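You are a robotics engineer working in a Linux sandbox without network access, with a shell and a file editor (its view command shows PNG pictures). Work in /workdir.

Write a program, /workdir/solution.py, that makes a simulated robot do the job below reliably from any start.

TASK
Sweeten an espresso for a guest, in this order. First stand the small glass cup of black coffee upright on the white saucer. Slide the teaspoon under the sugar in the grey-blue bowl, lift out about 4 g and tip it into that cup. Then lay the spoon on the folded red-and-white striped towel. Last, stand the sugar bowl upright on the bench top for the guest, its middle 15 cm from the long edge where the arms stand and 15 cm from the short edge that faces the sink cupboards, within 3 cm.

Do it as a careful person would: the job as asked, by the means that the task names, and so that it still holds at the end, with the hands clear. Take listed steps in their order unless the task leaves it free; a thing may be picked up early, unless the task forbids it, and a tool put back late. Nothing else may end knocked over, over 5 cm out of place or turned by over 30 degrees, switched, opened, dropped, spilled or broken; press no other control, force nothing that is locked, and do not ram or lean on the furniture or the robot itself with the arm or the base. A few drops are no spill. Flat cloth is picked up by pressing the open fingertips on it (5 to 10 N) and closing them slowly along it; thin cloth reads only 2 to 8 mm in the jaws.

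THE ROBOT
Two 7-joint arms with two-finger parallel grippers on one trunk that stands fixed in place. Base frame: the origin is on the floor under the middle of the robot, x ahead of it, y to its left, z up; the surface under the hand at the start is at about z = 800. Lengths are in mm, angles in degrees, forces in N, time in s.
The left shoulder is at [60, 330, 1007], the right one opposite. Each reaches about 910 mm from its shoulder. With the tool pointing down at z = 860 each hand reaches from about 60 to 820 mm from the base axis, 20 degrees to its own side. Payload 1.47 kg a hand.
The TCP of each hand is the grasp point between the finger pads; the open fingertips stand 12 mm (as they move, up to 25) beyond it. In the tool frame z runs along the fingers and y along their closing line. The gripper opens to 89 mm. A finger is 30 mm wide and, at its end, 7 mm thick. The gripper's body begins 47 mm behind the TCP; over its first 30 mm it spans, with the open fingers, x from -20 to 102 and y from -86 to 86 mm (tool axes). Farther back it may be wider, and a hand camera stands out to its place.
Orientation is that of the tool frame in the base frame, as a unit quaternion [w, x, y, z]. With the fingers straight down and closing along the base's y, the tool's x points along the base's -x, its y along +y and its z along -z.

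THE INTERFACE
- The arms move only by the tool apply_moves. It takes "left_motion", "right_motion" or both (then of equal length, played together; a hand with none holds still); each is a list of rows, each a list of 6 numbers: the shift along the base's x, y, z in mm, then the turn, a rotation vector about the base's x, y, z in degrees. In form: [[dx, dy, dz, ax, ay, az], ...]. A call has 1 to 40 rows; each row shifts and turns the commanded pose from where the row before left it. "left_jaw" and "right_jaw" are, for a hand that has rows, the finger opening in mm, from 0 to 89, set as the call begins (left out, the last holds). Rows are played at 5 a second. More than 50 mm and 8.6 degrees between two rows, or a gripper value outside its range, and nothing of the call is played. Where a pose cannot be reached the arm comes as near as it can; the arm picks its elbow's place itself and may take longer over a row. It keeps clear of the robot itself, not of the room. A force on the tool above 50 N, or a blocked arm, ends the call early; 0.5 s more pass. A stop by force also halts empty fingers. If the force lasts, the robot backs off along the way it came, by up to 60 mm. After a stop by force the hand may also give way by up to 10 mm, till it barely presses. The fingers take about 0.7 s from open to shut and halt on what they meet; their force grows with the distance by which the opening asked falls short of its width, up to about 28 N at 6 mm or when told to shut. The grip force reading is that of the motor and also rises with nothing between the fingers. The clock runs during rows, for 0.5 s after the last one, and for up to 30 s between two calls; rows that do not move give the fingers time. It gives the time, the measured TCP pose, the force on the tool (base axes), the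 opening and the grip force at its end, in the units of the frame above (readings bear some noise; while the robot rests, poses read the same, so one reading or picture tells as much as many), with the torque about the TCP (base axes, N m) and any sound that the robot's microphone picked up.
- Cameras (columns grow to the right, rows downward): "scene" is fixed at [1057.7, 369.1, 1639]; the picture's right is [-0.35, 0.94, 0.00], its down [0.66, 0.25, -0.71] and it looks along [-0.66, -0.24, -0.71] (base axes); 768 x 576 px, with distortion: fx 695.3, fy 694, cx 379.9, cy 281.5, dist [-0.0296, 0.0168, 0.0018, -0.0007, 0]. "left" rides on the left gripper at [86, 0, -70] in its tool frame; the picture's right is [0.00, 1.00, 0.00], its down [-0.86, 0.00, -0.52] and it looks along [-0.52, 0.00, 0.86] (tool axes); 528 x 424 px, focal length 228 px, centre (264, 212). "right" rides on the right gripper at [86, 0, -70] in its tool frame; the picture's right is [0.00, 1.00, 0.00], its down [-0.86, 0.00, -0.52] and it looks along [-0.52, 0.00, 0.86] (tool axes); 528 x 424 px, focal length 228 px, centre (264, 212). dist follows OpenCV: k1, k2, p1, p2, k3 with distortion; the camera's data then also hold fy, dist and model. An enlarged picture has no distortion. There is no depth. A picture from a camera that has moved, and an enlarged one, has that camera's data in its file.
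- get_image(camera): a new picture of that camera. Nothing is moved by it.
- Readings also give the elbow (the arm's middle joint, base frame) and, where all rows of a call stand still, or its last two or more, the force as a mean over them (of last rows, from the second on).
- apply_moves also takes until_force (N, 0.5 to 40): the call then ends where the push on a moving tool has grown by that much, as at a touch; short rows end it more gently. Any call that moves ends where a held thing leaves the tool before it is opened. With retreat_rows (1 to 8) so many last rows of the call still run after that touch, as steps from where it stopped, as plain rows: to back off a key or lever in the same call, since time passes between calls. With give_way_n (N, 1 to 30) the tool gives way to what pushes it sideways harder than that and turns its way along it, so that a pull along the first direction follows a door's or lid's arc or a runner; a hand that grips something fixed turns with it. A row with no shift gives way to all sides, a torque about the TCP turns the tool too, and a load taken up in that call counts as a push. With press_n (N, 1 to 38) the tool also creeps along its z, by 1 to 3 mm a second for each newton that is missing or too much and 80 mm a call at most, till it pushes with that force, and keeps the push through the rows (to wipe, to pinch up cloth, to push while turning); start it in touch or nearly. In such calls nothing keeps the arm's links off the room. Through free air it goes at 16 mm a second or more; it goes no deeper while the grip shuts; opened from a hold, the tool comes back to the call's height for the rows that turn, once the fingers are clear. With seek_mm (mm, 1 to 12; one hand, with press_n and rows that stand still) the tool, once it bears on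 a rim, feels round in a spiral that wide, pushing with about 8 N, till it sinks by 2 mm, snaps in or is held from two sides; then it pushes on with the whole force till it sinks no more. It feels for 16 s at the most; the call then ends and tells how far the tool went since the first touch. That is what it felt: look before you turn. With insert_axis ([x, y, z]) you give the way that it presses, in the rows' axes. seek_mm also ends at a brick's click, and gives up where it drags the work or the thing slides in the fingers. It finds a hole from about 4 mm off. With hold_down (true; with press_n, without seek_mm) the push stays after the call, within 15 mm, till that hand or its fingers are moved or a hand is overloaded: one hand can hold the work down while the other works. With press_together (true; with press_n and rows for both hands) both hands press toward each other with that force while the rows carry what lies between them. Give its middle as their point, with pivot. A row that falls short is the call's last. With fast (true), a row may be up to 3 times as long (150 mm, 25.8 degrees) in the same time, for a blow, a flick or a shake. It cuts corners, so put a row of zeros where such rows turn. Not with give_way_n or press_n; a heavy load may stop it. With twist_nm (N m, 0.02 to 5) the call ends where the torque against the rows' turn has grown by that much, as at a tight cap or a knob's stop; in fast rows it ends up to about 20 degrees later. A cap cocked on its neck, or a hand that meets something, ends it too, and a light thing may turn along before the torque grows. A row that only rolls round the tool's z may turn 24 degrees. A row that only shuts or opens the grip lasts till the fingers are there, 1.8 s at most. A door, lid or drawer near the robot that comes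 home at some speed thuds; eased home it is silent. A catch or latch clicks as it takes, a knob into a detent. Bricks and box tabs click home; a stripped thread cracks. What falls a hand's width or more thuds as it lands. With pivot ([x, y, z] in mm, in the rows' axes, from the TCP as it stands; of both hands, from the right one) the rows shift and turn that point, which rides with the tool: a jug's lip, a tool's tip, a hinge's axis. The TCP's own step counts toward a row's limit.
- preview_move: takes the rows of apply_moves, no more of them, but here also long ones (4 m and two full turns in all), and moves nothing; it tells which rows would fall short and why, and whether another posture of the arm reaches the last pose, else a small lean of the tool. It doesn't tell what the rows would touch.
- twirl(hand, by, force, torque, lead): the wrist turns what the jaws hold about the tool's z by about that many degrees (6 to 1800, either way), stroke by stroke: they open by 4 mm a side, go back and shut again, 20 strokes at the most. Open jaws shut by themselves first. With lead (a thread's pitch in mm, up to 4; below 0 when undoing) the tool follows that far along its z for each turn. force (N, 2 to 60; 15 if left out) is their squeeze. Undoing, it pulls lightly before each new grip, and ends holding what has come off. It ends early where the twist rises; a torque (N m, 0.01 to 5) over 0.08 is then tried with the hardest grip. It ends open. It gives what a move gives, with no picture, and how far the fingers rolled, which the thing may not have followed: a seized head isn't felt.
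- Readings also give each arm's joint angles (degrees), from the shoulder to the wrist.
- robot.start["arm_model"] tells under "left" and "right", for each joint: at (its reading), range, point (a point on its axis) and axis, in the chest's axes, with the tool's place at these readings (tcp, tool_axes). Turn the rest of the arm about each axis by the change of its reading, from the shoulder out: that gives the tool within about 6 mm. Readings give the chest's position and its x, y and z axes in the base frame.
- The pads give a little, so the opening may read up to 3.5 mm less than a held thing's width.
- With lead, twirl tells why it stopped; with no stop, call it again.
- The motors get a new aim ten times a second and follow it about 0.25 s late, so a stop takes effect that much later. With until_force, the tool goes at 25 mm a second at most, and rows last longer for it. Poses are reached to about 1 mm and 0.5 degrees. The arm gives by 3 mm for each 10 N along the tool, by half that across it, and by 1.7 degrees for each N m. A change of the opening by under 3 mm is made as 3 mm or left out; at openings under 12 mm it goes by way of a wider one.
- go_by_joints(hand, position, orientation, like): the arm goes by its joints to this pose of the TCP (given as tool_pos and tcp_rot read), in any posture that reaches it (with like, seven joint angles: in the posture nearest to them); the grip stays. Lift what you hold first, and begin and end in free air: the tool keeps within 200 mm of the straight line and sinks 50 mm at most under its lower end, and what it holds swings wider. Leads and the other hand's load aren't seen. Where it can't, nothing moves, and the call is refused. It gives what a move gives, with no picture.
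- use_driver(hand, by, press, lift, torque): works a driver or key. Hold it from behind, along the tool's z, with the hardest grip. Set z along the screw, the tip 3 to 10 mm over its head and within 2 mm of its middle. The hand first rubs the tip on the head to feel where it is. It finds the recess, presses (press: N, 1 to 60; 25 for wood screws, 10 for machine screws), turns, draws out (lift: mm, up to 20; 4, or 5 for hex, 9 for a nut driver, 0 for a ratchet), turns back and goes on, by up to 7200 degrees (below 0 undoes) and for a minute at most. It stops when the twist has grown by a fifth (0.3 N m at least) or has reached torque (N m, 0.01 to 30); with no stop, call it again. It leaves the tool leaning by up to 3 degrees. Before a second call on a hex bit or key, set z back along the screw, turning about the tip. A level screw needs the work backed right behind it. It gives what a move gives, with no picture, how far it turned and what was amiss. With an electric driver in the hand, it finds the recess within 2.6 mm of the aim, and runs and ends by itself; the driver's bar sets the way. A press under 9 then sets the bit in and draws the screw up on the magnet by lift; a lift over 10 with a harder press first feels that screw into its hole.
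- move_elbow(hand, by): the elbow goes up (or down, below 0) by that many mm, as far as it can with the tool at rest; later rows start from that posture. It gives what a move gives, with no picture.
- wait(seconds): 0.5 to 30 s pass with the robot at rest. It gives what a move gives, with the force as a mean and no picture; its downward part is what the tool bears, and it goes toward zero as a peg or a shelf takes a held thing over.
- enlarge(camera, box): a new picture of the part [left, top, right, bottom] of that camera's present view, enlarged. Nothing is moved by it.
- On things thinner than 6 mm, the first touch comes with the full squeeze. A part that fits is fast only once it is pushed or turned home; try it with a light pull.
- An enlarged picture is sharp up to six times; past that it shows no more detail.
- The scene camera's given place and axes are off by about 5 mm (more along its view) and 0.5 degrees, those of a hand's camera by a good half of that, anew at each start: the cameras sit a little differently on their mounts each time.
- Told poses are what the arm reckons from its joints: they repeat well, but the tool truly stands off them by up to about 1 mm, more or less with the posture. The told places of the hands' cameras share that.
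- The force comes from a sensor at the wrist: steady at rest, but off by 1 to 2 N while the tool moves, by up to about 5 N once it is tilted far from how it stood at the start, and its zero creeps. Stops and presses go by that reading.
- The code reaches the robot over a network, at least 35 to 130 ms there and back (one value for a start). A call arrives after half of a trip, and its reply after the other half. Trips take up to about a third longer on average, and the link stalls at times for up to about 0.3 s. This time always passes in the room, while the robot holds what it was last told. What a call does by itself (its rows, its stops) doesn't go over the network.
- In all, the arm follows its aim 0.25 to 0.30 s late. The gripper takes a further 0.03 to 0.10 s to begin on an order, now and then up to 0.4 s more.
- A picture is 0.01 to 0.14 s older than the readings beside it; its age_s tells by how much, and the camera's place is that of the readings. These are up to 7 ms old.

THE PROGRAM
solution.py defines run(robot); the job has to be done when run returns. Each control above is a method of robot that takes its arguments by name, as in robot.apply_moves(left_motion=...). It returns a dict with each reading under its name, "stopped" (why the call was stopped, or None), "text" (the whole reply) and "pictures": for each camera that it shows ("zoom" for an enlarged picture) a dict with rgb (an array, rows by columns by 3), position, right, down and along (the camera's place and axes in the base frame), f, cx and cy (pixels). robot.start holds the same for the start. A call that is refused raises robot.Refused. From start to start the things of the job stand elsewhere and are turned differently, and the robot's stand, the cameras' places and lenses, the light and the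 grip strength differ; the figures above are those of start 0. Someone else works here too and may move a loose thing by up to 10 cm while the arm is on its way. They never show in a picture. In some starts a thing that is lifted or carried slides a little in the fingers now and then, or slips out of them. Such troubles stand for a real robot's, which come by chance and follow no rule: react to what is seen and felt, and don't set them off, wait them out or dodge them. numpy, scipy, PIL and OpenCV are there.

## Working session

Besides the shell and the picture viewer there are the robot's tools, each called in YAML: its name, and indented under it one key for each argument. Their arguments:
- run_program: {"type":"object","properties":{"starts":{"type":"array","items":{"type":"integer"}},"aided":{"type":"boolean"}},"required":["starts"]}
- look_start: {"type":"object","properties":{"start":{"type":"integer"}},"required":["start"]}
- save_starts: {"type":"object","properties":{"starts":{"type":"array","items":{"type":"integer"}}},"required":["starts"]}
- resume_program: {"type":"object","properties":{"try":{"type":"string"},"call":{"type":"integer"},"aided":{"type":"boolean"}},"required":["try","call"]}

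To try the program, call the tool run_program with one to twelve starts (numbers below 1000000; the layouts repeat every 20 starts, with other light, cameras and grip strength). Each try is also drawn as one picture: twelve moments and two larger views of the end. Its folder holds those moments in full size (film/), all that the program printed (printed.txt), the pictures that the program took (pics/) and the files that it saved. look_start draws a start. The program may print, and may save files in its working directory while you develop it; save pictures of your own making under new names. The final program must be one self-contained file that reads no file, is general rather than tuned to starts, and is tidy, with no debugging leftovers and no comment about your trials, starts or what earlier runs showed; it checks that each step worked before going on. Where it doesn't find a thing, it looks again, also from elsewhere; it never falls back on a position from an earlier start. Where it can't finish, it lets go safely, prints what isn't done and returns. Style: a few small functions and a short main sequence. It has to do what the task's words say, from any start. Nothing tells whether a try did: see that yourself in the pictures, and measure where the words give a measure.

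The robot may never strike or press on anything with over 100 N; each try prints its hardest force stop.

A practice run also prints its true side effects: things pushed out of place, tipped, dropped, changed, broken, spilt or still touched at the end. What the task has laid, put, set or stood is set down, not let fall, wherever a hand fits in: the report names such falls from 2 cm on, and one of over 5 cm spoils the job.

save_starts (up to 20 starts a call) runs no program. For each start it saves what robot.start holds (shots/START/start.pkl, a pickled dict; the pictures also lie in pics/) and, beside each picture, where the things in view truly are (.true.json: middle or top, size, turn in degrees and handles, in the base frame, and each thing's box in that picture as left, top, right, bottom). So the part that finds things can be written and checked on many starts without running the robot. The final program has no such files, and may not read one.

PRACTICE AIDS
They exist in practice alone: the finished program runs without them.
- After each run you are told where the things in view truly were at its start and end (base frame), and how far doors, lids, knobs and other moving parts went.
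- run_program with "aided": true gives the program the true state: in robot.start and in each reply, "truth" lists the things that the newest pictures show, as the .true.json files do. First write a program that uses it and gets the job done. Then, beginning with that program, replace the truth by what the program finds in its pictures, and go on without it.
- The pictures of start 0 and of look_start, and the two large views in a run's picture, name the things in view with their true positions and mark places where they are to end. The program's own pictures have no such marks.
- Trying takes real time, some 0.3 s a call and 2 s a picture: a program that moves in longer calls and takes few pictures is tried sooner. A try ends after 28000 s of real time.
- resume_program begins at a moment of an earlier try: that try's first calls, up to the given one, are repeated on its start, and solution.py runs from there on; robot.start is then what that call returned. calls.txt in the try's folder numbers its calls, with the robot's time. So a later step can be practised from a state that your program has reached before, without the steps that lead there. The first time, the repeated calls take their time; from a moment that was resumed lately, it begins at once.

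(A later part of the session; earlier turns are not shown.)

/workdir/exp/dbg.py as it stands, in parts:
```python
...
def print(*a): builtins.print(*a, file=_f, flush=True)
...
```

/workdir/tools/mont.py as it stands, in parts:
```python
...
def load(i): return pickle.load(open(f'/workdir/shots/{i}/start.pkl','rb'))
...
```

View /workdir/view/a.png

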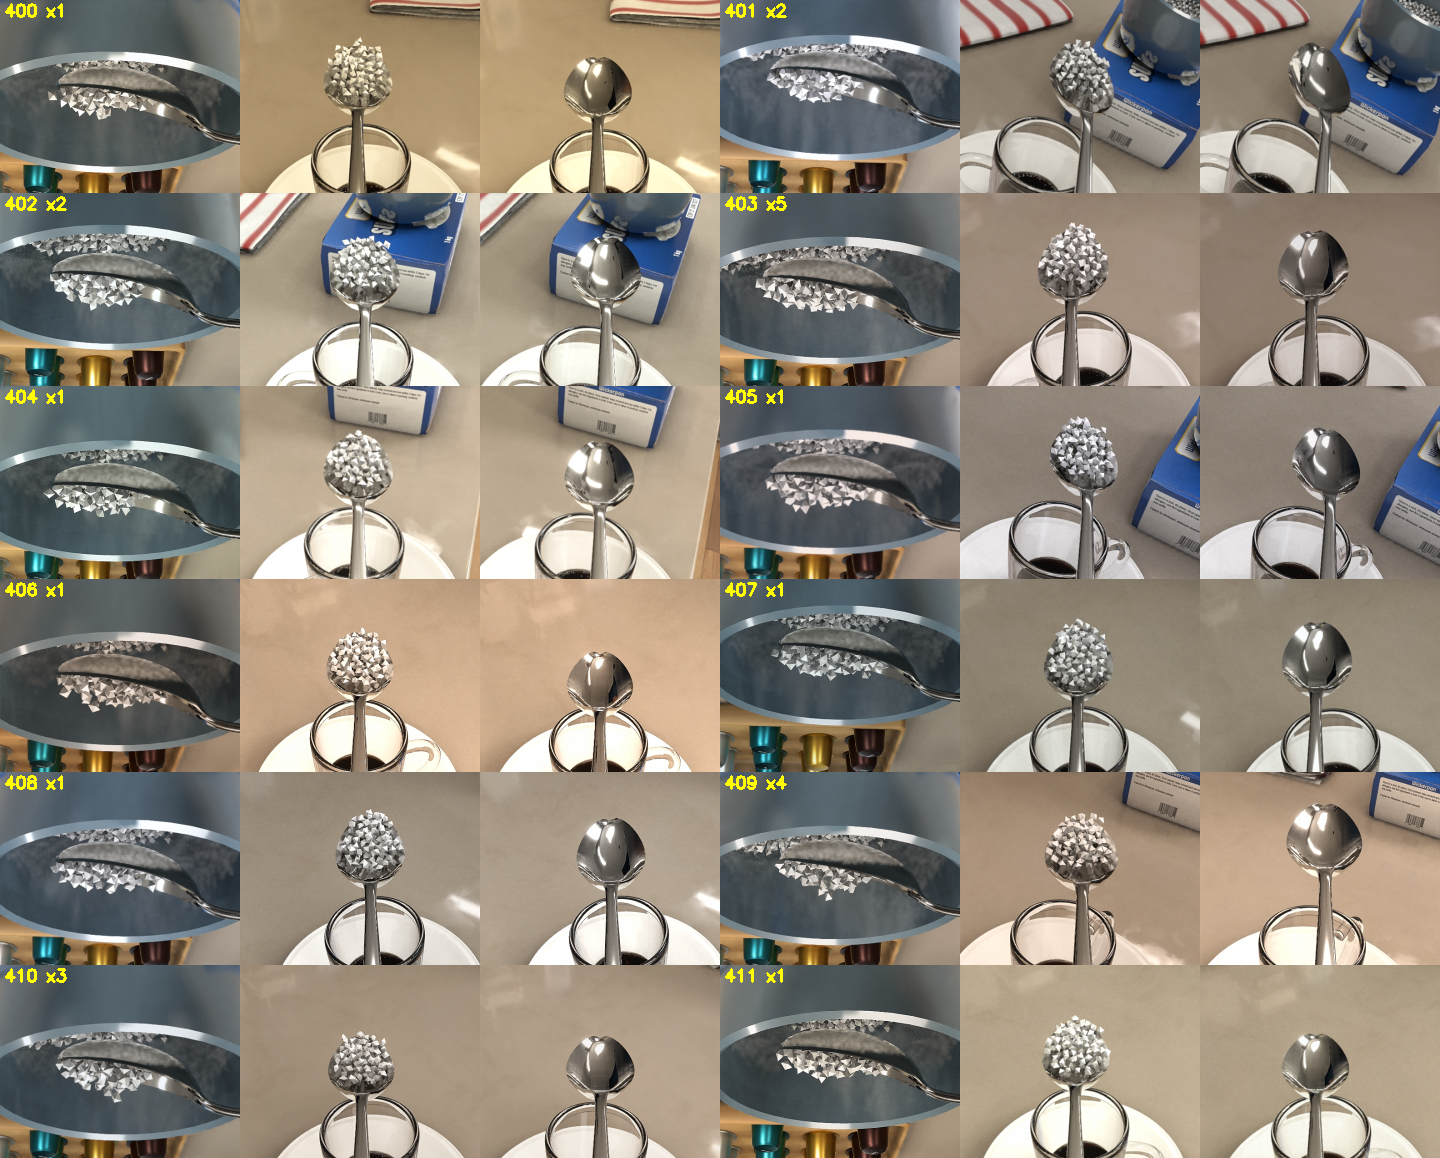

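run_program:
  starts: [412,413,414,415,416,417,418,419,420,421,422,423]

```text
start 412: the program ran to its end; ended at 237 s after 130 calls; force stops 0; side effects: none; picture: runs/043_start412/film.png
truly, at the start (base frame, mm): small glass cup middle [658.0, 445.0, 838.0], turned -1.0 degrees; saucer middle [438.0, 326.0, 810.0], turned -101.0 degrees; teaspoon middle [563.0, -222.0, 807.0], turned 120.0 degrees; sugar bowl middle [450.0, 0.0, 883.0], turned -90.0 degrees; folded tea towel middle [645.0, 2.0, 808.0], turned -134.0 degrees; coffee bench front top [470.0, 570.0, 800.0], turned -90.0 degrees; sugar box middle [450.0, 0.0, 827.0], turned -90.0 degrees
truly, at the end (base frame, mm): small glass cup middle [448.0, 318.0, 844.0], turned -53.0 degrees; saucer middle [438.0, 326.0, 810.0], turned -101.0 degrees; teaspoon middle [642.0, -2.0, 824.0], turned 30.0 degrees; sugar bowl middle [480.0, -232.0, 829.0], turned -89.0 degrees; folded tea towel middle [645.0, 2.0, 808.0], turned -134.0 degrees; coffee bench front top [470.0, 570.0, 800.0], turned -90.0 degrees; sugar box middle [450.0, 0.0, 827.0], turned -90.0 degrees; steel waste bowl middle [870.0, -270.0, 835.0], turned -90.0 degrees; decaf coffee capsule middle [824.0, -66.0, 818.0], turned 55.0 degrees; used dark coffee capsule middle [867.0, -251.0, 817.0], turned -90.0 degrees; used mild coffee capsule middle [874.0, -290.0, 817.0], turned -20.0 degrees; vanilla coffee capsule middle [872.0, -119.0, 818.0], turned 105.0 degrees; decaf coffee capsule middle [873.0, -68.0, 818.0], turned -180.0 degrees; wooden capsule tray middle [875.0, -45.0, 809.0], turned -93.0 degrees; dark coffee capsule middle [833.0, 29.0, 818.0], turned -38.0 degrees; vanilla coffee capsule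 middle [918.0, -118.0, 818.0], turned -101.0 degrees
truly, parts that move: froth dial turns from -60 (shut) to 60 (open) degrees: 60 at the start, 60 to 60 on the way, 60 at the end; latte machine capsule lid turns from 0 (shut) to 85 (open) degrees: -0 at the start, -0 to -0 on the way, -0 at the end; espresso button slides from 0 (shut) to 2 (open) mm: -0 at the start, -0 to -0 on the way, -0 at the end; frother button slides from 0 (shut) to 2 (open) mm: -0 at the start, -0 to -0 on the way, -0 at the end
The job is done.

start 413: the program ran to its end; ended at 343 s after 183 calls; force stops 1, the hardest at 50 N; side effects: none; picture: runs/043_start413/film.png
truly, at the start (base frame, mm): small glass cup middle [723.0, 235.0, 838.0], turned 155.0 degrees; saucer middle [458.0, 378.0, 810.0], turned -147.0 degrees; teaspoon middle [483.0, -184.0, 807.0], turned 173.0 degrees; sugar bowl middle [450.0, -50.0, 883.0], turned -90.0 degrees; folded tea towel middle [642.0, -27.0, 808.0], turned 170.0 degrees; coffee bench front top [470.0, 520.0, 800.0], turned -90.0 degrees; sugar box middle [450.0, -50.0, 827.0], turned -90.0 degrees; steam wand middle [721.0, 758.0, 940.0], turned to 0.0 degrees (shut 0.0, open 72.0)
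truly, at the end (base frame, mm): small glass cup middle [447.0, 371.0, 844.0], turned -156.0 degrees; saucer middle [458.0, 378.0, 810.0], turned -147.0 degrees; teaspoon middle [647.0, -32.0, 824.0], turned 14.0 degrees; sugar bowl middle [487.0, -275.0, 829.0], turned -96.0 degrees; folded tea towel middle [642.0, -28.0, 808.0], turned 170.0 degrees; coffee bench front top [470.0, 520.0, 800.0], turned -90.0 degrees; sugar box middle [450.0, -50.0, 827.0], turned -90.0 degrees; decaf coffee capsule middle [824.0, -116.0, 818.0], turned 55.0 degrees; steel waste bowl middle [870.0, -320.0, 835.0], turned -90.0 degrees; used dark coffee capsule middle [867.0, -301.0, 817.0], turned -90.0 degrees; used mild coffee capsule middle [874.0, -340.0, 817.0], turned -20.0 degrees; vanilla coffee capsule middle [872.0, -169.0, 818.0], turned 105.0 degrees; decaf coffee capsule middle [873.0, -118.0, 818.0], turned -180.0 degrees; wooden capsule tray middle [875.0, -95.0, 809.0], turned -93.0 degrees; dark coffee capsule middle [833.0, -21.0, 818.0], turned -38.0 degrees; vanilla coffee capsule middle [918.0, -168.0, 818.0], turned -101.0 degrees
truly, parts that move: steam wand turns from 0 (shut) to 72 (open) degrees: 0 at the start, 0 to 0 on the way, 0 at the end; milk spout turns from 0 (shut) to 75 (open) degrees: 0 at the start, 0 to 0 on the way, 0 at the end; froth dial turns from -60 (shut) to 60 (open) degrees: 60 at the start, 60 to 60 on the way, 60 at the end; latte machine capsule lid turns from 0 (shut) to 85 (open) degrees: -0 at the start, -0 to -0 on the way, -0 at the end; espresso button slides from 0 (shut) to 2 (open) mm: -0 at the start, -0 to -0 on the way, -0 at the end; long coffee button slides from 0 (shut) to 2 (open) mm: -0 at the start, -0 to -0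 on the way, -0 at the end; latte button slides from 0 (shut) to 2 (open) mm: -0 at the start, -0 to -0 on the way, -0 at the end
The right hand did not get where it was sent.
The job is done.

start 414: the program ran to its end; ended at 474 s after 275 calls; force stops 0; side effects: none; picture: runs/043_start414/film.png
truly, at the start (base frame, mm): small glass cup middle [624.0, 308.0, 838.0], turned 68.0 degrees; saucer middle [358.0, 201.0, 810.0], turned 4.0 degrees; teaspoon middle [348.0, -300.0, 807.0], turned -94.0 degrees; sugar bowl middle [400.0, 0.0, 883.0], turned -90.0 degrees; folded tea towel middle [600.0, -51.0, 808.0], turned -93.0 degrees; coffee bench front top [420.0, 570.0, 800.0], turned -90.0 degrees; sugar box middle [400.0, 0.0, 827.0], turned -90.0 degrees; used vanilla coffee capsule middle [617.0, 737.0, 814.0], turned -86.0 degrees; folding cup shelf middle [601.0, 879.0, 945.0], turned to 92.0 degrees (shut 0.0, open 92.0); steam wand middle [671.0, 808.0, 940.0], turned to 0.0 degrees (shut 0.0, open 72.0); steam machine capsule lid middle [677.0, 858.0, 1105.0], turned to -0.0 degrees (shut 0.0, open 100.0); steam machine drip tray middle [642.0, 833.0, 828.0], turned -55.0 degrees; decaf coffee capsule middle [774.0, -66.0, 818.0], turned 55.0 degrees
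truly, at the end (base frame, mm): small glass cup middle [362.0, 212.0, 844.0], turned 88.0 degrees; saucer middle [358.0, 201.0, 810.0], turned 4.0 degrees; teaspoon middle [601.0, -50.0, 824.0], turned 28.0 degrees; sugar bowl middle [427.0, -228.0, 829.0], turned -89.0 degrees; folded tea towel middle [600.0, -50.0, 808.0], turned -93.0 degrees; coffee bench front top [420.0, 570.0, 800.0], turned -90.0 degrees; sugar box middle [400.0, 0.0, 827.0], turned -90.0 degrees; decaf coffee capsule middle [774.0, -66.0, 818.0], turned 55.0 degrees; steel waste bowl middle [820.0, -270.0, 835.0], turned -90.0 degrees; used mild coffee capsule middle [824.0, -290.0, 817.0], turned -20.0 degrees; vanilla coffee capsule middle [822.0, -119.0, 818.0], turned 105.0 degrees; double-wall glass mug middle [807.0, 513.0, 852.0], turned -6.0 degrees; decaf coffee capsule middle [823.0, -68.0, 818.0], turned -180.0 degrees; froth dial middle [842.0, 236.0, 1029.0], turned to 60.0 degrees (shut -60.0, open 60.0); wooden capsule tray middle [825.0, -45.0, 809.0], turned -93.0 degrees; dark coffee capsule middle [783.0, 29.0, 818.0], turned -38.0 degrees
truly, parts that move: folding cup shelf turns from 0 (shut) to 92 (open) degrees: 92 at the start, 92 to 92 on the way, 92 at the end; steam wand turns from 0 (shut) to 72 (open) degrees: 0 at the start, 0 to 0 on the way, 0 at the end; steam machine capsule lid turns from 0 (shut) to 100 (open) degrees: -0 at the start, -0 to -0 on the way, -0 at the end; froth dial turns from -60 (shut) to 60 (open) degrees: 60 at the start, 60 to 60 on the way, 60 at the end; latte machine capsule lid turns from 0 (shut) to 85 (open) degrees: -0 at the start, -0 to -0 on the way, -0 at the end; long coffee button slides from 0 (shut) to 2 (open) mm: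 -0 at the start, -0 to -0 on the way, -0 at the end; latte button slides from 0 (shut) to 2 (open) mm: -0 at the start, -0 to -0 on the way, -0 at the end; hot milk button slides from 0 (shut) to 2 (open) mm: -0 at the start, -0 to -0 on the way, -0 at the end
The spoon slipped out of the right hand.
The spoon slipped out of the left hand.
The spoon slipped out of the right hand.
The spoon slipped out of the right hand.
The job is done.

start 415: the program ran to its end; ended at 248 s after 139 calls; force stops 0; side effects: none; picture: runs/043_start415/film.png
truly, at the start (base frame, mm): small glass cup middle [706.0, 405.0, 838.0], turned -76.0 degrees; saucer middle [458.0, 176.0, 810.0], turned 28.0 degrees; teaspoon middle [436.0, -234.0, 807.0], turned 111.0 degrees; sugar bowl middle [500.0, -50.0, 883.0], turned -90.0 degrees; folded tea towel middle [676.0, -100.0, 808.0], turned 92.0 degrees; coffee bench front top [520.0, 520.0, 800.0], turned -90.0 degrees; sugar box middle [500.0, -50.0, 827.0], turned -90.0 degrees; folding cup shelf middle [701.0, 828.0, 945.0], turned to 92.0 degrees (shut 0.0, open 92.0)
truly, at the end (base frame, mm): small glass cup middle [460.0, 164.0, 844.0], turned -92.0 degrees; saucer middle [458.0, 176.0, 810.0], turned 28.0 degrees; teaspoon middle [683.0, -101.0, 824.0], turned 21.0 degrees; sugar bowl middle [533.0, -280.0, 829.0], turned -90.0 degrees; folded tea towel middle [676.0, -100.0, 808.0], turned 92.0 degrees; coffee bench front top [520.0, 520.0, 800.0], turned -90.0 degrees; sugar box middle [500.0, -50.0, 827.0], turned -90.0 degrees; decaf coffee capsule middle [874.0, -116.0, 818.0], turned 55.0 degrees; steel waste bowl middle [920.0, -320.0, 835.0], turned -90.0 degrees; used dark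 coffee capsule middle [917.0, -301.0, 817.0], turned -90.0 degrees; vanilla coffee capsule middle [922.0, -169.0, 818.0], turned 105.0 degrees; decaf coffee capsule middle [923.0, -118.0, 818.0], turned -180.0 degrees; wooden capsule tray middle [925.0, -95.0, 809.0], turned -93.0 degrees; dark coffee capsule middle [883.0, -21.0, 818.0], turned -38.0 degrees; vanilla coffee capsule middle [968.0, -169.0, 818.0], turned -101.0 degrees; mild coffee capsule middle [927.0, -69.0, 818.0], turned 104.0 degrees
truly, parts that move: folding cup shelf turns from 0 (shut) to 92 (open) degrees: 92 at the start, 92 to 92 on the way, 92 at the end; milk spout turns from 0 (shut) to 75 (open) degrees: 0 at the start, 0 to 0 on the way, 0 at the end; froth dial turns from -60 (shut) to 60 (open) degrees: 60 at the start, 60 to 60 on the way, 60 at the end; latte machine capsule lid turns from 0 (shut) to 85 (open) degrees: -0 at the start, -0 to -0 on the way, -0 at the end
The job is done.

start 416: the program ran to its end; ended at 326 s after 171 calls; force stops 0; side effects: none; picture: runs/043_start416/film.png
truly, at the start (base frame, mm): small glass cup middle [686.0, 419.0, 838.0], turned -139.0 degrees; saucer middle [508.0, 304.0, 810.0], turned -21.0 degrees; teaspoon middle [525.0, -318.0, 807.0], turned 104.0 degrees; sugar bowl middle [500.0, -100.0, 883.0], turned -90.0 degrees; folded tea towel middle [709.0, -118.0, 808.0], turned -137.0 degrees; coffee bench front top [520.0, 470.0, 800.0], turned -90.0 degrees; sugar box middle [500.0, -100.0, 827.0], turned -90.0 degrees
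truly, at the end (base frame, mm): small glass cup middle [501.0, 294.0, 844.0], turned -135.0 degrees; saucer middle [508.0, 304.0, 810.0], turned -21.0 degrees; teaspoon middle [709.0, -119.0, 824.0], turned 15.0 degrees; sugar bowl middle [531.0, -327.0, 829.0], turned -90.0 degrees; folded tea towel middle [709.0, -118.0, 808.0], turned -137.0 degrees; coffee bench front top [520.0, 470.0, 800.0], turned -90.0 degrees; sugar box middle [500.0, -100.0, 827.0], turned -90.0 degrees; decaf coffee capsule middle [874.0, -166.0, 818.0], turned 55.0 degrees; steel waste bowl middle [920.0, -370.0, 835.0], turned -90.0 degrees; used dark coffee capsule middle [917.0, -351.0, 817.0], turned -90.0 degrees; used mild coffee capsule middle [924.0, -390.0, 817.0], turned -20.0 degrees; vanilla coffee capsule middle [922.0, -219.0, 818.0], turned 105.0 degrees; decaf coffee capsule middle [923.0, -168.0, 818.0], turned -180.0 degrees; wooden capsule tray middle [925.0, -145.0, 809.0], turned -93.0 degrees; dark coffee capsule middle [883.0, -71.0, 818.0], turned -38.0 degrees; used vanilla coffee capsule middle [717.0, 637.0, 814.0], turned -86.0 degrees
truly, parts that move: froth dial turns from -60 (shut) to 60 (open) degrees: 60 at the start, 60 to 60 on the way, 60 at the end; latte machine capsule lid turns from 0 (shut) to 85 (open) degrees: -0 at the start, -0 to -0 on the way, -0 at the end
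The spoon slipped out of the right hand.
The job is done.

start 417: the program ran to its end; ended at 241 s after 129 calls; force stops 0; side effects: none; picture: runs/043_start417/film.png
truly, at the start (base frame, mm): small glass cup middle [667.0, 167.0, 838.0], turned -2.0 degrees; saucer middle [432.0, 170.0, 810.0], turned 143.0 degrees; teaspoon middle [336.0, -412.0, 807.0], turned -1.0 degrees; sugar bowl middle [400.0, -100.0, 883.0], turned -90.0 degrees; folded tea towel middle [610.0, -170.0, 808.0], turned 8.0 degrees; coffee bench front top [420.0, 470.0, 800.0], turned -90.0 degrees; cup size dial middle [632.0, 695.0, 1063.0], turned to -50.0 degrees (shut -50.0, open 50.0); sugar box middle [400.0, -100.0, 827.0], turned -90.0 degrees; steam machine brew button middle [638.0, 697.0, 1031.0], slid to -0.0 (shut 0.0, open 2.0); folding cup shelf middle [601.0, 778.0, 945.0], turned to 92.0 degrees (shut 0.0, open 92.0); steam wand middle [671.0, 707.0, 940.0], turned to 0.0 degrees (shut 0.0, open 72.0); used vanilla coffee capsule middle [617.0, 637.0, 814.0], turned -86.0 degrees; steam machine drip tray middle [642.0, 733.0, 828.0], turned -55.0 degrees; double-wall glass mug middle [751.0, 634.0, 852.0], turned 56.0 degrees; steam machine power switch middle [742.0, 732.0, 873.0], turned to 22.0 degrees (shut -22.0, open 22.0)
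truly, at the end (base frame, mm): small glass cup middle [443.0, 174.0, 844.0], turned 23.0 degrees; saucer middle [432.0, 170.0, 810.0], turned 143.0 degrees; teaspoon middle [607.0, -169.0, 824.0], turned 16.0 degrees; sugar bowl middle [425.0, -327.0, 829.0], turned -91.0 degrees; folded tea towel middle [610.0, -171.0, 808.0], turned 8.0 degrees; coffee bench front top [420.0, 470.0, 800.0], turned -90.0 degrees; sugar box middle [400.0, -100.0, 827.0], turned -90.0 degrees; decaf coffee capsule middle [774.0, -166.0, 818.0], turned 55.0 degrees; used vanilla coffee capsule middle [617.0, 637.0, 814.0], turned -86.0 degrees; steel waste bowl middle [820.0, -370.0, 835.0], turned -90.0 degrees; used dark coffee capsule middle [817.0, -351.0, 817.0], turned -90.0 degrees; used mild coffee capsule middle [824.0, -390.0, 817.0], turned -20.0 degrees; double-wall glass mug middle [807.0, 413.0, 852.0], turned -6.0 degrees; vanilla coffee capsule middle [822.0, -219.0, 818.0], turned 105.0 degrees; decaf coffee capsule middle [823.0, -168.0, 818.0], turned -180.0 degrees; double-wall glass mug middle [751.0, 634.0, 852.0], turned 56.0 degrees
truly, parts that move: cup size dial turns from -50 (shut) to 50 (open) degrees: -50 at the start, -50 to -50 on the way, -50 at the end; steam machine brew button slides from 0 (shut) to 2 (open) mm: -0 at the start, -0 to -0 on the way, -0 at the end; folding cup shelf turns from 0 (shut) to 92 (open) degrees: 92 at the start, 92 to 92 on the way, 92 at the end; steam wand turns from 0 (shut) to 72 (open) degrees: 0 at the start, 0 to 0 on the way, 0 at the end; steam machine power switch turns from -22 (shut) to 22 (open) degrees: 22 at the start, 22 to 22 on the way, 22 at the end; froth dial turns from -60 (shut) to 60 (open)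 degrees: 60 at the start, 60 to 60 on the way, 60 at the end; latte machine capsule lid turns from 0 (shut) to 85 (open) degrees: -0 at the start, -0 to -0 on the way, -0 at the end; frother button slides from 0 (shut) to 2 (open) mm: -0 at the start, -0 to -0 on the way, -0 at the end
The job is done.

start 418: the program ran to its end; ended at 223 s after 129 calls; force stops 0; side effects: none; picture: runs/043_start418/film.png
truly, at the start (base frame, mm): small glass cup middle [624.0, 312.0, 838.0], turned 66.0 degrees; saucer middle [392.0, 178.0, 810.0], turned -98.0 degrees; teaspoon middle [525.0, -306.0, 807.0], turned 75.0 degrees; sugar bowl middle [450.0, -100.0, 883.0], turned -90.0 degrees; folded tea towel middle [676.0, -310.0, 808.0], turned 178.0 degrees; coffee bench front top [470.0, 470.0, 800.0], turned -90.0 degrees; sugar box middle [450.0, -100.0, 827.0], turned -90.0 degrees
truly, at the end (base frame, mm): small glass cup middle [398.0, 189.0, 844.0], turned 72.0 degrees; saucer middle [392.0, 178.0, 810.0], turned -98.0 degrees; teaspoon middle [674.0, -307.0, 824.0], turned 3.0 degrees; sugar bowl middle [483.0, -327.0, 829.0], turned -90.0 degrees; folded tea towel middle [676.0, -310.0, 808.0], turned 178.0 degrees; coffee bench front top [470.0, 470.0, 800.0], turned -90.0 degrees; sugar box middle [450.0, -100.0, 827.0], turned -90.0 degrees; decaf coffee capsule middle [824.0, -166.0, 818.0], turned 55.0 degrees; steel waste bowl middle [870.0, -370.0, 835.0], turned -90.0 degrees; used dark coffee capsule middle [867.0, -351.0, 817.0], turned -90.0 degrees; used mild coffee capsule middle [874.0, -390.0, 817.0], turned -20.0 degrees; vanilla coffee capsule middle [872.0, -219.0, 818.0], turned 105.0 degrees; used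 vanilla coffee capsule middle [667.0, 637.0, 814.0], turned -86.0 degrees; decaf coffee capsule middle [873.0, -168.0, 818.0], turned -180.0 degrees; wooden capsule tray middle [875.0, -145.0, 809.0], turned -93.0 degrees; dark coffee capsule middle [833.0, -71.0, 818.0], turned -38.0 degrees
truly, parts that move: froth dial turns from -60 (shut) to 60 (open) degrees: 60 at the start, 60 to 60 on the way, 60 at the end; latte machine capsule lid turns from 0 (shut) to 85 (open) degrees: -0 at the start, -0 to -0 on the way, -0 at the end
The job is done.

start 419: the program ran to its end; ended at 244 s after 129 calls; force stops 0; side effects: none; picture: runs/043_start419/film.png
truly, at the start (base frame, mm): small glass cup middle [602.0, 416.0, 838.0], turned -116.0 degrees; saucer middle [443.0, 208.0, 810.0], turned 138.0 degrees; teaspoon middle [581.0, -218.0, 807.0], turned -42.0 degrees; sugar bowl middle [450.0, -50.0, 883.0], turned -90.0 degrees; folded tea towel middle [675.0, -8.0, 808.0], turned 26.0 degrees; coffee bench front top [470.0, 520.0, 800.0], turned -90.0 degrees; sugar box middle [450.0, -50.0, 827.0], turned -90.0 degrees; cup size dial middle [682.0, 745.0, 1063.0], turned to -50.0 degrees (shut -50.0, open 50.0); steam machine brew button middle [688.0, 747.0, 1031.0], slid to -0.0 (shut 0.0, open 2.0); folding cup shelf middle [651.0, 828.0, 945.0], turned to 92.0 degrees (shut 0.0, open 92.0); steam machine capsule lid middle [727.0, 807.0, 1105.0], turned to -0.0 degrees (shut 0.0, open 100.0)
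truly, at the end (base frame, mm): small glass cup middle [439.0, 197.0, 844.0], turned -117.0 degrees; saucer middle [443.0, 208.0, 810.0], turned 138.0 degrees; teaspoon middle [671.0, -10.0, 824.0], turned 28.0 degrees; sugar bowl middle [477.0, -278.0, 829.0], turned -89.0 degrees; folded tea towel middle [675.0, -9.0, 808.0], turned 27.0 degrees; coffee bench front top [470.0, 520.0, 800.0], turned -90.0 degrees; sugar box middle [450.0, -50.0, 827.0], turned -90.0 degrees; decaf coffee capsule middle [824.0, -116.0, 818.0], turned 55.0 degrees; steel waste bowl middle [870.0, -320.0, 835.0], turned -90.0 degrees; used dark coffee capsule middle [867.0, -301.0, 817.0], turned -90.0 degrees; used mild coffee capsule middle [874.0, -340.0, 817.0], turned -20.0 degrees; vanilla coffee capsule middle [872.0, -169.0, 818.0], turned 105.0 degrees; decaf coffee capsule middle [873.0, -118.0, 818.0], turned -180.0 degrees; cup size dial middle [682.0, 745.0, 1063.0], turned to -50.0 degrees (shut -50.0, open 50.0); wooden capsule tray middle [875.0, -95.0, 809.0], turned -93.0 degrees; dark coffee capsule middle [833.0, -21.0, 818.0], turned -38.0 degrees
truly, parts that move: cup size dial turns from -50 (shut) to 50 (open) degrees: -50 at the start, -50 to -50 on the way, -50 at the end; steam machine brew button slides from 0 (shut) to 2 (open) mm: -0 at the start, -0 to -0 on the way, -0 at the end; folding cup shelf turns from 0 (shut) to 92 (open) degrees: 92 at the start, 92 to 92 on the way, 92 at the end; steam machine capsule lid turns from 0 (shut) to 100 (open) degrees: -0 at the start, -0 to -0 on the way, -0 at the end; milk spout turns from 0 (shut) to 75 (open) degrees: 0 at the start, 0 to 0 on the way, 0 at the end; froth dial turns from -60 (shut) to 60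 (open) degrees: 60 at the start, 60 to 60 on the way, 60 at the end; latte machine capsule lid turns from 0 (shut) to 85 (open) degrees: -0 at the start, -0 to -0 on the way, -0 at the end
The job is done.

start 420: the program ran to its end; ended at 626 s after 356 calls; force stops 0; side effects: none; picture: runs/043_start420/film.png
truly, at the start (base frame, mm): small glass cup middle [565.0, 483.0, 838.0], turned 179.0 degrees; saucer middle [457.0, 331.0, 810.0], turned 73.0 degrees; teaspoon middle [334.0, -188.0, 807.0], turned -165.0 degrees; sugar bowl middle [400.0, -50.0, 883.0], turned -90.0 degrees; folded tea towel middle [604.0, -31.0, 808.0], turned -61.0 degrees; coffee bench front top [420.0, 520.0, 800.0], turned -90.0 degrees; sugar box middle [400.0, -50.0, 827.0], turned -90.0 degrees; froth dial middle [842.0, 186.0, 1029.0], turned to 60.0 degrees (shut -60.0, open 60.0)
truly, at the end (base frame, mm): small glass cup middle [450.0, 340.0, 844.0], turned 126.0 degrees; saucer middle [457.0, 331.0, 810.0], turned 73.0 degrees; teaspoon middle [354.0, -146.0, 807.0], turned -61.0 degrees; sugar bowl middle [404.0, -39.0, 883.0], turned -93.0 degrees; folded tea towel middle [604.0, -31.0, 808.0], turned -61.0 degrees; coffee bench front top [420.0, 520.0, 800.0], turned -90.0 degrees; cup size dial middle [632.0, 745.0, 1063.0], turned to -50.0 degrees (shut -50.0, open 50.0); double-wall glass mug middle [807.0, 463.0, 852.0], turned -6.0 degrees; steam machine brew button middle [638.0, 747.0, 1031.0], slid to -0.0 (shut 0.0, open 2.0); used vanilla coffee capsule middle [617.0, 687.0, 814.0], turned -86.0 degrees; steel waste bowl middle [820.0, -320.0, 835.0], turned -90.0 degrees; steam wand middle [671.0, 757.0, 940.0],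 turned to 0.0 degrees (shut 0.0, open 72.0); froth dial middle [842.0, 186.0, 1029.0], turned to 60.0 degrees (shut -60.0, open 60.0); sugar box middle [404.0, -39.0, 827.0], turned -93.0 degrees
truly, parts that move: froth dial turns from -60 (shut) to 60 (open) degrees: 60 at the start, 60 to 60 on the way, 60 at the end; latte machine capsule lid turns from 0 (shut) to 85 (open) degrees: -0 at the start, -0 to -0 on the way, -0 at the end; frother button slides from 0 (shut) to 2 (open) mm: -0 at the start, -0 to -0 on the way, -0 at the end; steam machine brew button slides from 0 (shut) to 2 (open) mm: -0 at the start, -0 to -0 on the way, -0 at the end; cup size dial turns from -50 (shut) to 50 (open) degrees: -50 at the start, -50 to -50 on the way, -50 at the end; steam wand turns from 0 (shut) to 72 (open) degrees: 0 at the start, 0 to 0 on the way, 0 at the end; folding cup shelf turns from 0 (shut) to 92 (open) degrees: 92 at the start, 92 to 92 on the way, 92 at the end; steam machine power switch turns from -22 (shut) to 22 (open) degrees: 22 at the start, 22 to 22 on the way, 22 at the end
The spoon slipped out of the right hand.
The spoon slipped out of the left hand.
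The right hand did not get the spoon.
The right hand did not get the spoon.
The right hand did not get the spoon.
The right hand did not get the spoon.
The right hand did not get the spoon.
The right hand did not get the spoon.
The right hand did not get the spoon.
The right hand did not get the spoon.
Stopped: every attempt failed. Not done: lay the spoon on the towel; stand the sugar bowl in its place

start 421: the program ran to its end; ended at 239 s after 133 calls; force stops 0; side effects: none; picture: runs/043_start421/film.png
truly, at the start (base frame, mm): small glass cup middle [655.0, 415.0, 838.0], turned 42.0 degrees; saucer middle [492.0, 102.0, 810.0], turned -170.0 degrees; teaspoon middle [419.0, -369.0, 807.0], turned 37.0 degrees; sugar bowl middle [450.0, -100.0, 883.0], turned -90.0 degrees; folded tea towel middle [653.0, -144.0, 808.0], turned 61.0 degrees; coffee bench front top [470.0, 470.0, 800.0], turned -90.0 degrees; sugar box middle [450.0, -100.0, 827.0], turned -90.0 degrees
truly, at the end (base frame, mm): small glass cup middle [506.0, 105.0, 844.0], turned 22.0 degrees; saucer middle [492.0, 102.0, 810.0], turned -170.0 degrees; teaspoon middle [652.0, -146.0, 824.0], turned 18.0 degrees; sugar bowl middle [479.0, -328.0, 829.0], turned -91.0 degrees; folded tea towel middle [653.0, -145.0, 808.0], turned 61.0 degrees; coffee bench front top [470.0, 470.0, 800.0], turned -90.0 degrees; sugar box middle [450.0, -100.0, 827.0], turned -90.0 degrees; decaf coffee capsule middle [824.0, -166.0, 818.0], turned 55.0 degrees; steel waste bowl middle [870.0, -370.0, 835.0], turned -90.0 degrees; used dark coffee capsule middle [867.0, -351.0, 817.0], turned -90.0 degrees; used mild coffee capsule middle [874.0, -390.0, 817.0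], turned -20.0 degrees; vanilla coffee capsule middle [872.0, -219.0, 818.0], turned 105.0 degrees; used vanilla coffee capsule middle [667.0, 637.0, 814.0], turned -86.0 degrees; decaf coffee capsule middle [873.0, -168.0, 818.0], turned -180.0 degrees; wooden capsule tray middle [875.0, -145.0, 809.0], turned -93.0 degrees; dark coffee capsule middle [833.0, -71.0, 818.0], turned -38.0 degrees
truly, parts that move: milk spout turns from 0 (shut) to 75 (open) degrees: 0 at the start, 0 to 0 on the way, 0 at the end; froth dial turns from -60 (shut) to 60 (open) degrees: 60 at the start, 60 to 60 on the way, 60 at the end; latte machine capsule lid turns from 0 (shut) to 85 (open) degrees: -0 at the start, -0 to -0 on the way, -0 at the end; frother button slides from 0 (shut) to 2 (open) mm: -0 at the start, -0 to -0 on the way, -0 at the end
The job is done.

start 422: the program ran to its end; ended at 242 s after 129 calls; force stops 0; side effects: none; picture: runs/043_start422/film.png
truly, at the start (base frame, mm): small glass cup middle [771.0, 165.0, 838.0], turned 20.0 degrees; saucer middle [475.0, 120.0, 810.0], turned 160.0 degrees; teaspoon middle [591.0, -328.0, 807.0], turned -25.0 degrees; sugar bowl middle [500.0, -100.0, 883.0], turned -90.0 degrees; folded tea towel middle [720.0, -138.0, 808.0], turned 177.0 degrees; coffee bench front top [520.0, 470.0, 800.0], turned -90.0 degrees; sugar box middle [500.0, -100.0, 827.0], turned -90.0 degrees; cup size dial middle [732.0, 695.0, 1063.0], turned to -50.0 degrees (shut -50.0, open 50.0); steam machine brew button middle [738.0, 697.0, 1031.0], slid to -0.0 (shut 0.0, open 2.0); folding cup shelf middle [701.0, 778.0, 945.0], turned to 92.0 degrees (shut 0.0, open 92.0); steam wand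 middle [771.0, 707.0, 940.0], turned to 0.0 degrees (shut 0.0, open 72.0)
truly, at the end (base frame, mm): small glass cup middle [487.0, 124.0, 844.0], turned 23.0 degrees; saucer middle [475.0, 120.0, 810.0], turned 160.0 degrees; teaspoon middle [721.0, -138.0, 824.0], turned 16.0 degrees; sugar bowl middle [533.0, -330.0, 829.0], turned -87.0 degrees; folded tea towel middle [720.0, -139.0, 808.0], turned 177.0 degrees; coffee bench front top [520.0, 470.0, 800.0], turned -90.0 degrees; sugar box middle [500.0, -100.0, 827.0], turned -90.0 degrees; decaf coffee capsule middle [874.0, -166.0, 818.0], turned 55.0 degrees; steel waste bowl middle [920.0, -370.0, 835.0], turned -90.0 degrees; used dark coffee capsule middle [917.0, -351.0, 817.0], turned -90.0 degrees; used mild coffee capsule middle [924.0, -390.0, 817.0], turned -20.0 degrees; vanilla coffee capsule middle [922.0, -219.0, 818.0], turned 105.0 degrees; decaf coffee capsule middle [923.0, -168.0, 818.0], turned -180.0 degrees; cup size dial middle [732.0, 695.0, 1063.0], turned to -50.0 degrees (shut -50.0, open 50.0); wooden capsule tray middle [925.0, -145.0, 809.0], turned -93.0 degrees; dark coffee capsule middle [883.0, -71.0, 818.0], turned -38.0 degrees
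truly, parts that move: cup size dial turns from -50 (shut) to 50 (open) degrees: -50 at the start, -50 to -50 on the way, -50 at the end; steam machine brew button slides from 0 (shut) to 2 (open) mm: -0 at the start, -0 to -0 on the way, -0 at the end; folding cup shelf turns from 0 (shut) to 92 (open) degrees: 92 at the start, 92 to 92 on the way, 92 at the end; steam wand turns from 0 (shut) to 72 (open) degrees: 0 at the start, 0 to 0 on the way, 0 at the end; milk spout turns from 0 (shut) to 75 (open) degrees: 0 at the start, 0 to 0 on the way, 0 at the end; froth dial turns from -60 (shut) to 60 (open) degrees: 60 at the start, 60 to 60 on the way, 60 at the end; latte machine capsule lid turns from 0 (shut) to 85 (open) degrees: -0 at the start, -0 to -0 on the way, -0 at the end; long coffee button slides from 0 (shut) to 2 (open) mm: -0 at the start, -0 to -0 on the way, -0 at the end
The job is done.

start 423: the program ran to its end; ended at 319 s after 174 calls; force stops 0; side effects: none; picture: runs/043_start423/film.png
truly, at the start (base frame, mm): small glass cup middle [757.0, 428.0, 838.0], turned 67.0 degrees; saucer middle [519.0, 310.0, 810.0], turned 59.0 degrees; teaspoon middle [577.0, -353.0, 807.0], turned 29.0 degrees; sugar bowl middle [500.0, -100.0, 883.0], turned -90.0 degrees; folded tea towel middle [718.0, -115.0, 808.0], turned 29.0 degrees; coffee bench front top [520.0, 470.0, 800.0], turned -90.0 degrees; sugar box middle [500.0, -100.0, 827.0], turned -90.0 degrees; cup size dial middle [732.0, 695.0, 1063.0], turned to -50.0 degrees (shut -50.0, open 50.0); folding cup shelf middle [701.0, 779.0, 945.0], turned to 92.0 degrees (shut 0.0, open 92.0)
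truly, at the end (base frame, mm): small glass cup middle [526.0, 321.0, 844.0], turned 66.0 degrees; saucer middle [519.0, 310.0, 810.0], turned 59.0 degrees; teaspoon middle [716.0, -118.0, 824.0], turned 18.0 degrees; sugar bowl middle [528.0, -332.0, 829.0], turned -90.0 degrees; folded tea towel middle [718.0, -115.0, 808.0], turned 29.0 degrees; coffee bench front top [520.0, 470.0, 800.0], turned -90.0 degrees; sugar box middle [500.0, -100.0, 827.0], turned -90.0 degrees; steel waste bowl middle [920.0, -370.0, 835.0], turned -90.0 degrees; decaf coffee capsule middle [874.0, -166.0, 818.0], turned 55.0 degrees; used dark coffee capsule middle [917.0, -351.0, 817.0], turned -90.0 degrees; used mild coffee capsule middle [924.0, -390.0, 817.0], turned -20.0 degrees; vanilla coffee capsule middle [922.0, -219.0, 818.0], turned 105.0 degrees; cup size dial middle [732.0, 695.0, 1063.0], turned to -50.0 degrees (shut -50.0, open 50.0); decaf coffee capsule middle [923.0, -168.0, 818.0], turned -180.0 degrees; used vanilla coffee capsule middle [717.0, 637.0, 814.0], turned -86.0 degrees; wooden capsule tray middle [925.0, -145.0, 809.0], turned -93.0 degrees
truly, parts that move: cup size dial turns from -50 (shut) to 50 (open) degrees: -50 at the start, -50 to -50 on the way, -50 at the end; folding cup shelf turns from 0 (shut) to 92 (open) degrees: 92 at the start, 92 to 92 on the way, 92 at the end; froth dial turns from -60 (shut) to 60 (open) degrees: 60 at the start, 60 to 60 on the way, 60 at the end; latte machine capsule lid turns from 0 (shut) to 85 (open) degrees: -0 at the start, -0 to -0 on the way, -0 at the end; steam wand turns from 0 (shut) to 72 (open) degrees: 0 at the start, 0 to 0 on the way, 0 at the end
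The spoon slipped out of the left hand.
The job is done.
```

```bash
cd /workdir && cat > tools/pics.py <<'E'
import sys,glob,json,cv2,numpy as np
d,n=sys.argv[1],int(sys.argv[2]); w=1440//n; ims=[]
for k in sys.argv[3:]:
    f=glob.glob(f'/workdir/runs/{d}/pics/{int(k):03d}_*.png')[0]
    im=cv2.resize(cv2.imread(f),(w,w*424//528),interpolation=cv2.INTER_AREA); cv2.putText(im,k,(4,16),0,.55,(0,255,255),2); ims.append(im)
ims+=[ims[0]*0]*(-len(ims)%n)
cv2.imwrite('/workdir/view/a.png',np.vstack([np.hstack(ims[k:k+n]) for k in range(0,len(ims),n)]))
E
cat > tools/lp.py <<'E'
import sys,glob,json,numpy as np
for f in sorted(glob.glob(f'/workdir/runs/{sys.argv[1]}/pics/*.json')):
    k=int(f.split('/')[-1][:3])
    if int(sys.argv[2])<=k<=int(sys.argv[3]):
        j=json.load(open(f)); print(f.split('/')[-1][:-5],np.round(j['position']).astype(int),np.round(j['along'],2),end=' | ')
E
python tools/lp.py 043_start420 110 215; echo; grep -v apply_moves runs/043_start420/calls.txt | sed -n 45,100p | awk '{printf "%s %s %s; ",$1,$2,substr($4,1,3)}'; echo; python tools/lp.py 043_start413 36 90
```

```text
110_zoom [ 412 -254  980] [ 0.04 -0.09 -0.99] | 116_zoom [ 402   46 1150] [-0.   -0.01 -1.  ] | 127_zoom [207 -49 986] [ 0.68  0.   -0.73] | 129_zoom [207 -49 986] [ 0.68  0.   -0.73] | 132_zoom [ 400   42 1150] [-0.01  0.05 -1.  ] | 140_zoom [208 -48 986] [ 0.68  0.   -0.73] | 142_zoom [208 -48 986] [ 0.68  0.   -0.73] | 147_zoom [ 374  447 1052] [ 0.32 -0.44 -0.84] | 148_zoom [ 374  447 1052] [ 0.32 -0.44 -0.84] | 152_zoom [ 374  455 1050] [ 0.3  -0.5  -0.81] | 154_right [ 622 -139 1151] [-0.05 -0.01 -1.  ] | 175_right [ 621 -140 1150] [-0.05 -0.01 -1.  ] | 177_right [ 470 -289 1151] [-0.03 -0.05 -1.  ] | 178_zoom [ 470 -289 1150] [-0.03 -0.05 -1.  ] | 181_zoom [ 371 -282  999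] [-0.22  0.64 -0.74] | 183_zoom [ 388 -254  921] [-0.23  0.64 -0.73] | 185_zoom [ 394 -247  900] [-0.23  0.64 -0.73] | 202_right [ 621 -140 1149] [-0.05 -0.01 -1.  ] | 205_right [ 471 -290 1150] [-0.03 -0.05 -1.  ] | 206_zoom [ 471 -290 1150] [-0.03 -0.04 -1.  ] | 208_zoom [ 375 -289  996] [-0.23  0.66 -0.72] | 210_zoom [ 390 -259  917] [-0.23  0.66 -0.72] | 213_zoom [ 394 -246  898] [-0.23  0.66 -0.72] | 
124 241.4 get; 126 244.8 go_; 129 250.5 go_; 136 261.3 go_; 140 264.9 go_; 143 268.9 get; 145 271.0 get; 146 277.0 enl; 148 281.8 enl; 150 287.6 enl; 152 290.1 enl; 159 298.8 go_; 165 308.5 go_; 168 312.6 get; 170 314.5 get; 171 320.4 enl; 173 326.0 enl; 175 330.9 enl; 177 333.4 enl; 184 342.2 go_; 190 351.9 go_; 193 355.9 get; 195 357.9 get; 196 363.7 enl; 198 369.3 enl; 200 374.3 enl; 202 376.8 enl; 209 385.2 go_; 215 394.8 go_; 218 398.4 get; 220 400.5 get; 221 406.4 enl; 223 411.2 enl; 225 416.1 enl; 227 418.8 enl; 234 427.0 go_; 240 436.5 go_; 243 439.9 get; 245 442.0 get; 246 448.0 enl; 248 452.8 enl; 250 457.8 enl; 252 460.3 enl; 259 468.9 go_; 265 478.4 go_; 268 482.4 get; 270 485.2 get; 271 491.1 enl; 273 495.9 enl; 275 500.8 enl; 277 503.4 enl; 284 511.6 go_; 290 521.1 go_; 293 524.5 get; 295 526.5 get; 296 532.3 enl; 
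042_right [ 470 -130 1150] [-0.02 -0.05 -1.  ] | 043_zoom [ 470 -130 1150] [-0.02 -0.05 -1.  ] | 045_right [ 469 -290 1151] [-0.03 -0.05 -1.  ] | 046_zoom [ 470 -289 1151] [-0.03 -0.05 -1.  ] | 049_zoom [ 408 -206 1027] [ 0.48  0.09 -0.87] | 052_zoom [ 402 -190  944] [ 0.49  0.04 -0.87] | 054_zoom [ 401 -187  921] [ 0.49  0.04 -0.87] | 071_zoom [ 406 -247 1026] [ 0.49 -0.17 -0.86] | 074_zoom [ 404 -248  941] [ 0.49 -0.17 -0.86] | 075_right [ 404 -247  941] [ 0.49 -0.17 -0.86] | 076_zoom [ 404 -248  941] [ 0.49 -0.17 -0.86] | 080_zoom [ 377 -338 1026] [ 0.5  -0.13 -0.85] | 083_zoom [ 378 -338  941] [ 0.5  -0.13 -0.85] | 085_zoom [ 380 -335  918] [ 0.5  -0.14 -0.86] | 
```

```bash
cd /workdir && python tools/pics.py 043_start420 4 177 178 181 185 206 213 $(ls runs/043_start420/pics | grep zoom.png | tail -4 | cut -c1-3 | sed -n '1p;4p' | sed 's/^0*//')
```

```text
(no output)
```

View /workdir/view/a.png

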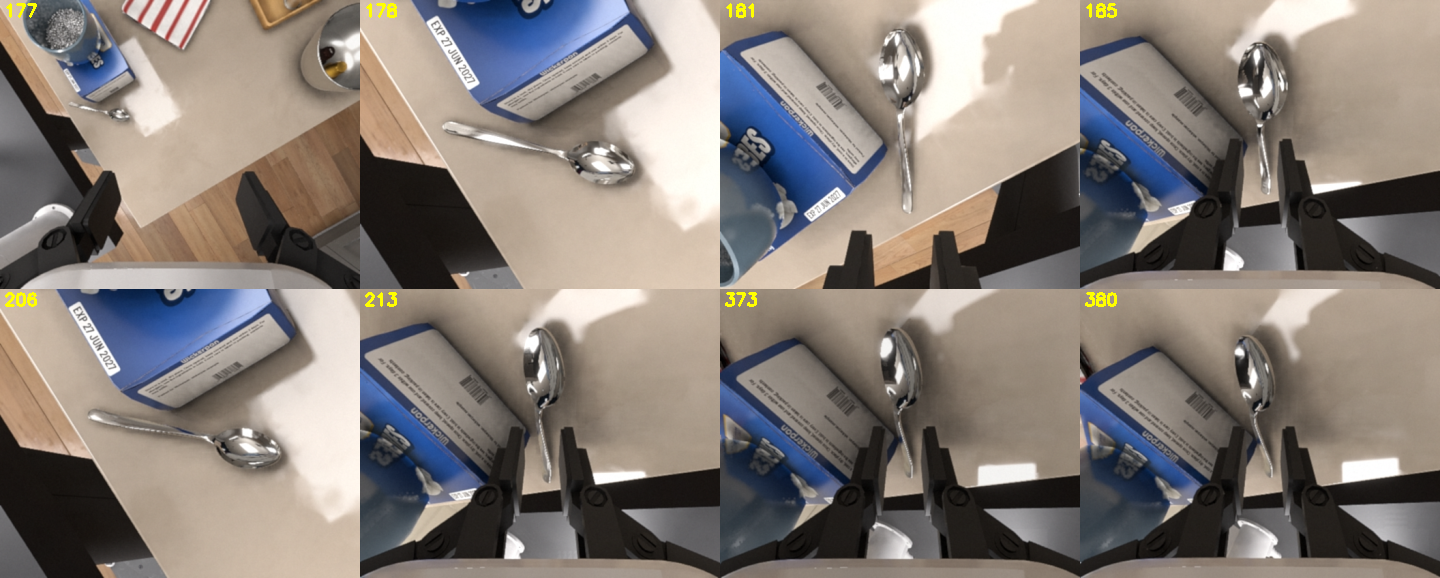

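```bash
cd /workdir && python tools/pics.py 043_start413 4 46 49 54 71 74 75 80 85; sed -n 46,82p runs/043_start413/calls.txt | awk '{printf "%s %s %s; ",$1,$2,substr($4,1,3)}'; ls runs/043_start413/film; python tools/lp.py 043_start413 86 125;  grep -v apply_moves runs/043_start413/calls.txt | sed -n 20,60p | awk '{printf "%s %s %s; ",$1,$2,substr($4,1,3)}'
```

```text
46 83.4 app; 47 84.6 app; 48 85.6 app; 49 87.2 app; 50 88.0 app; 51 88.8 app; 52 89.6 app; 53 93.2 app; 54 94.4 app; 55 96.4 app; 56 97.2 app; 57 97.3 enl; 58 102.1 app; 59 102.2 enl; 60 103.1 get; 61 105.0 enl; 62 107.6 app; 63 108.9 app; 64 109.0 enl; 65 113.8 app; 66 113.9 enl; 67 116.3 app; 68 116.3 enl; 69 117.9 app; 70 120.7 app; 71 121.5 app; 72 122.7 app; 73 123.7 app; 74 125.3 app; 75 133.1 app; 76 134.5 app; 77 137.2 go_; 78 138.0 app; 79 139.3 app; 80 141.1 app; 81 142.5 app; 82 143.9 app; 00_0s.png
01_20s.png
02_37s.png
03_66s.png
04_88s.png
05_108s.png
06_133s.png
07_160s.png
08_190s.png
09_250s.png
10_298s.png
11_343s.png
104_zoom [ 475 -255  980] [ 0.05 -0.09 -0.99] | 110_zoom [ 479   47 1147] [-0.2  -0.02 -0.98] | 121_zoom [259 -49 985] [ 0.68  0.   -0.73] | 123_zoom [259 -49 985] [ 0.68  0.   -0.73] | 39 70.5 enl; 41 75.4 enl; 43 77.8 enl; 57 97.3 enl; 59 102.2 enl; 60 103.1 get; 61 105.0 enl; 64 109.0 enl; 66 113.9 enl; 68 116.3 enl; 77 137.2 go_; 84 145.6 enl; 87 153.4 go_; 89 154.3 enl; 90 158.7 go_; 97 179.3 enl; 99 180.9 enl; 102 188.6 enl; 108 208.0 enl; 110 209.7 enl; 114 220.5 enl; 115 220.8 enl; 119 235.9 enl; 121 241.6 get; 123 245.0 go_; 126 249.9 go_; 132 259.0 go_; 139 271.0 go_; 142 274.1 get; 144 276.0 get; 145 281.1 enl; 147 285.8 enl; 149 290.8 enl; 151 293.2 enl; 160 308.0 get; 166 316.2 enl; 167 317.1 get; 169 319.7 get; 170 320.5 enl; 172 322.6 enl; 174 326.2 enl; 
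```

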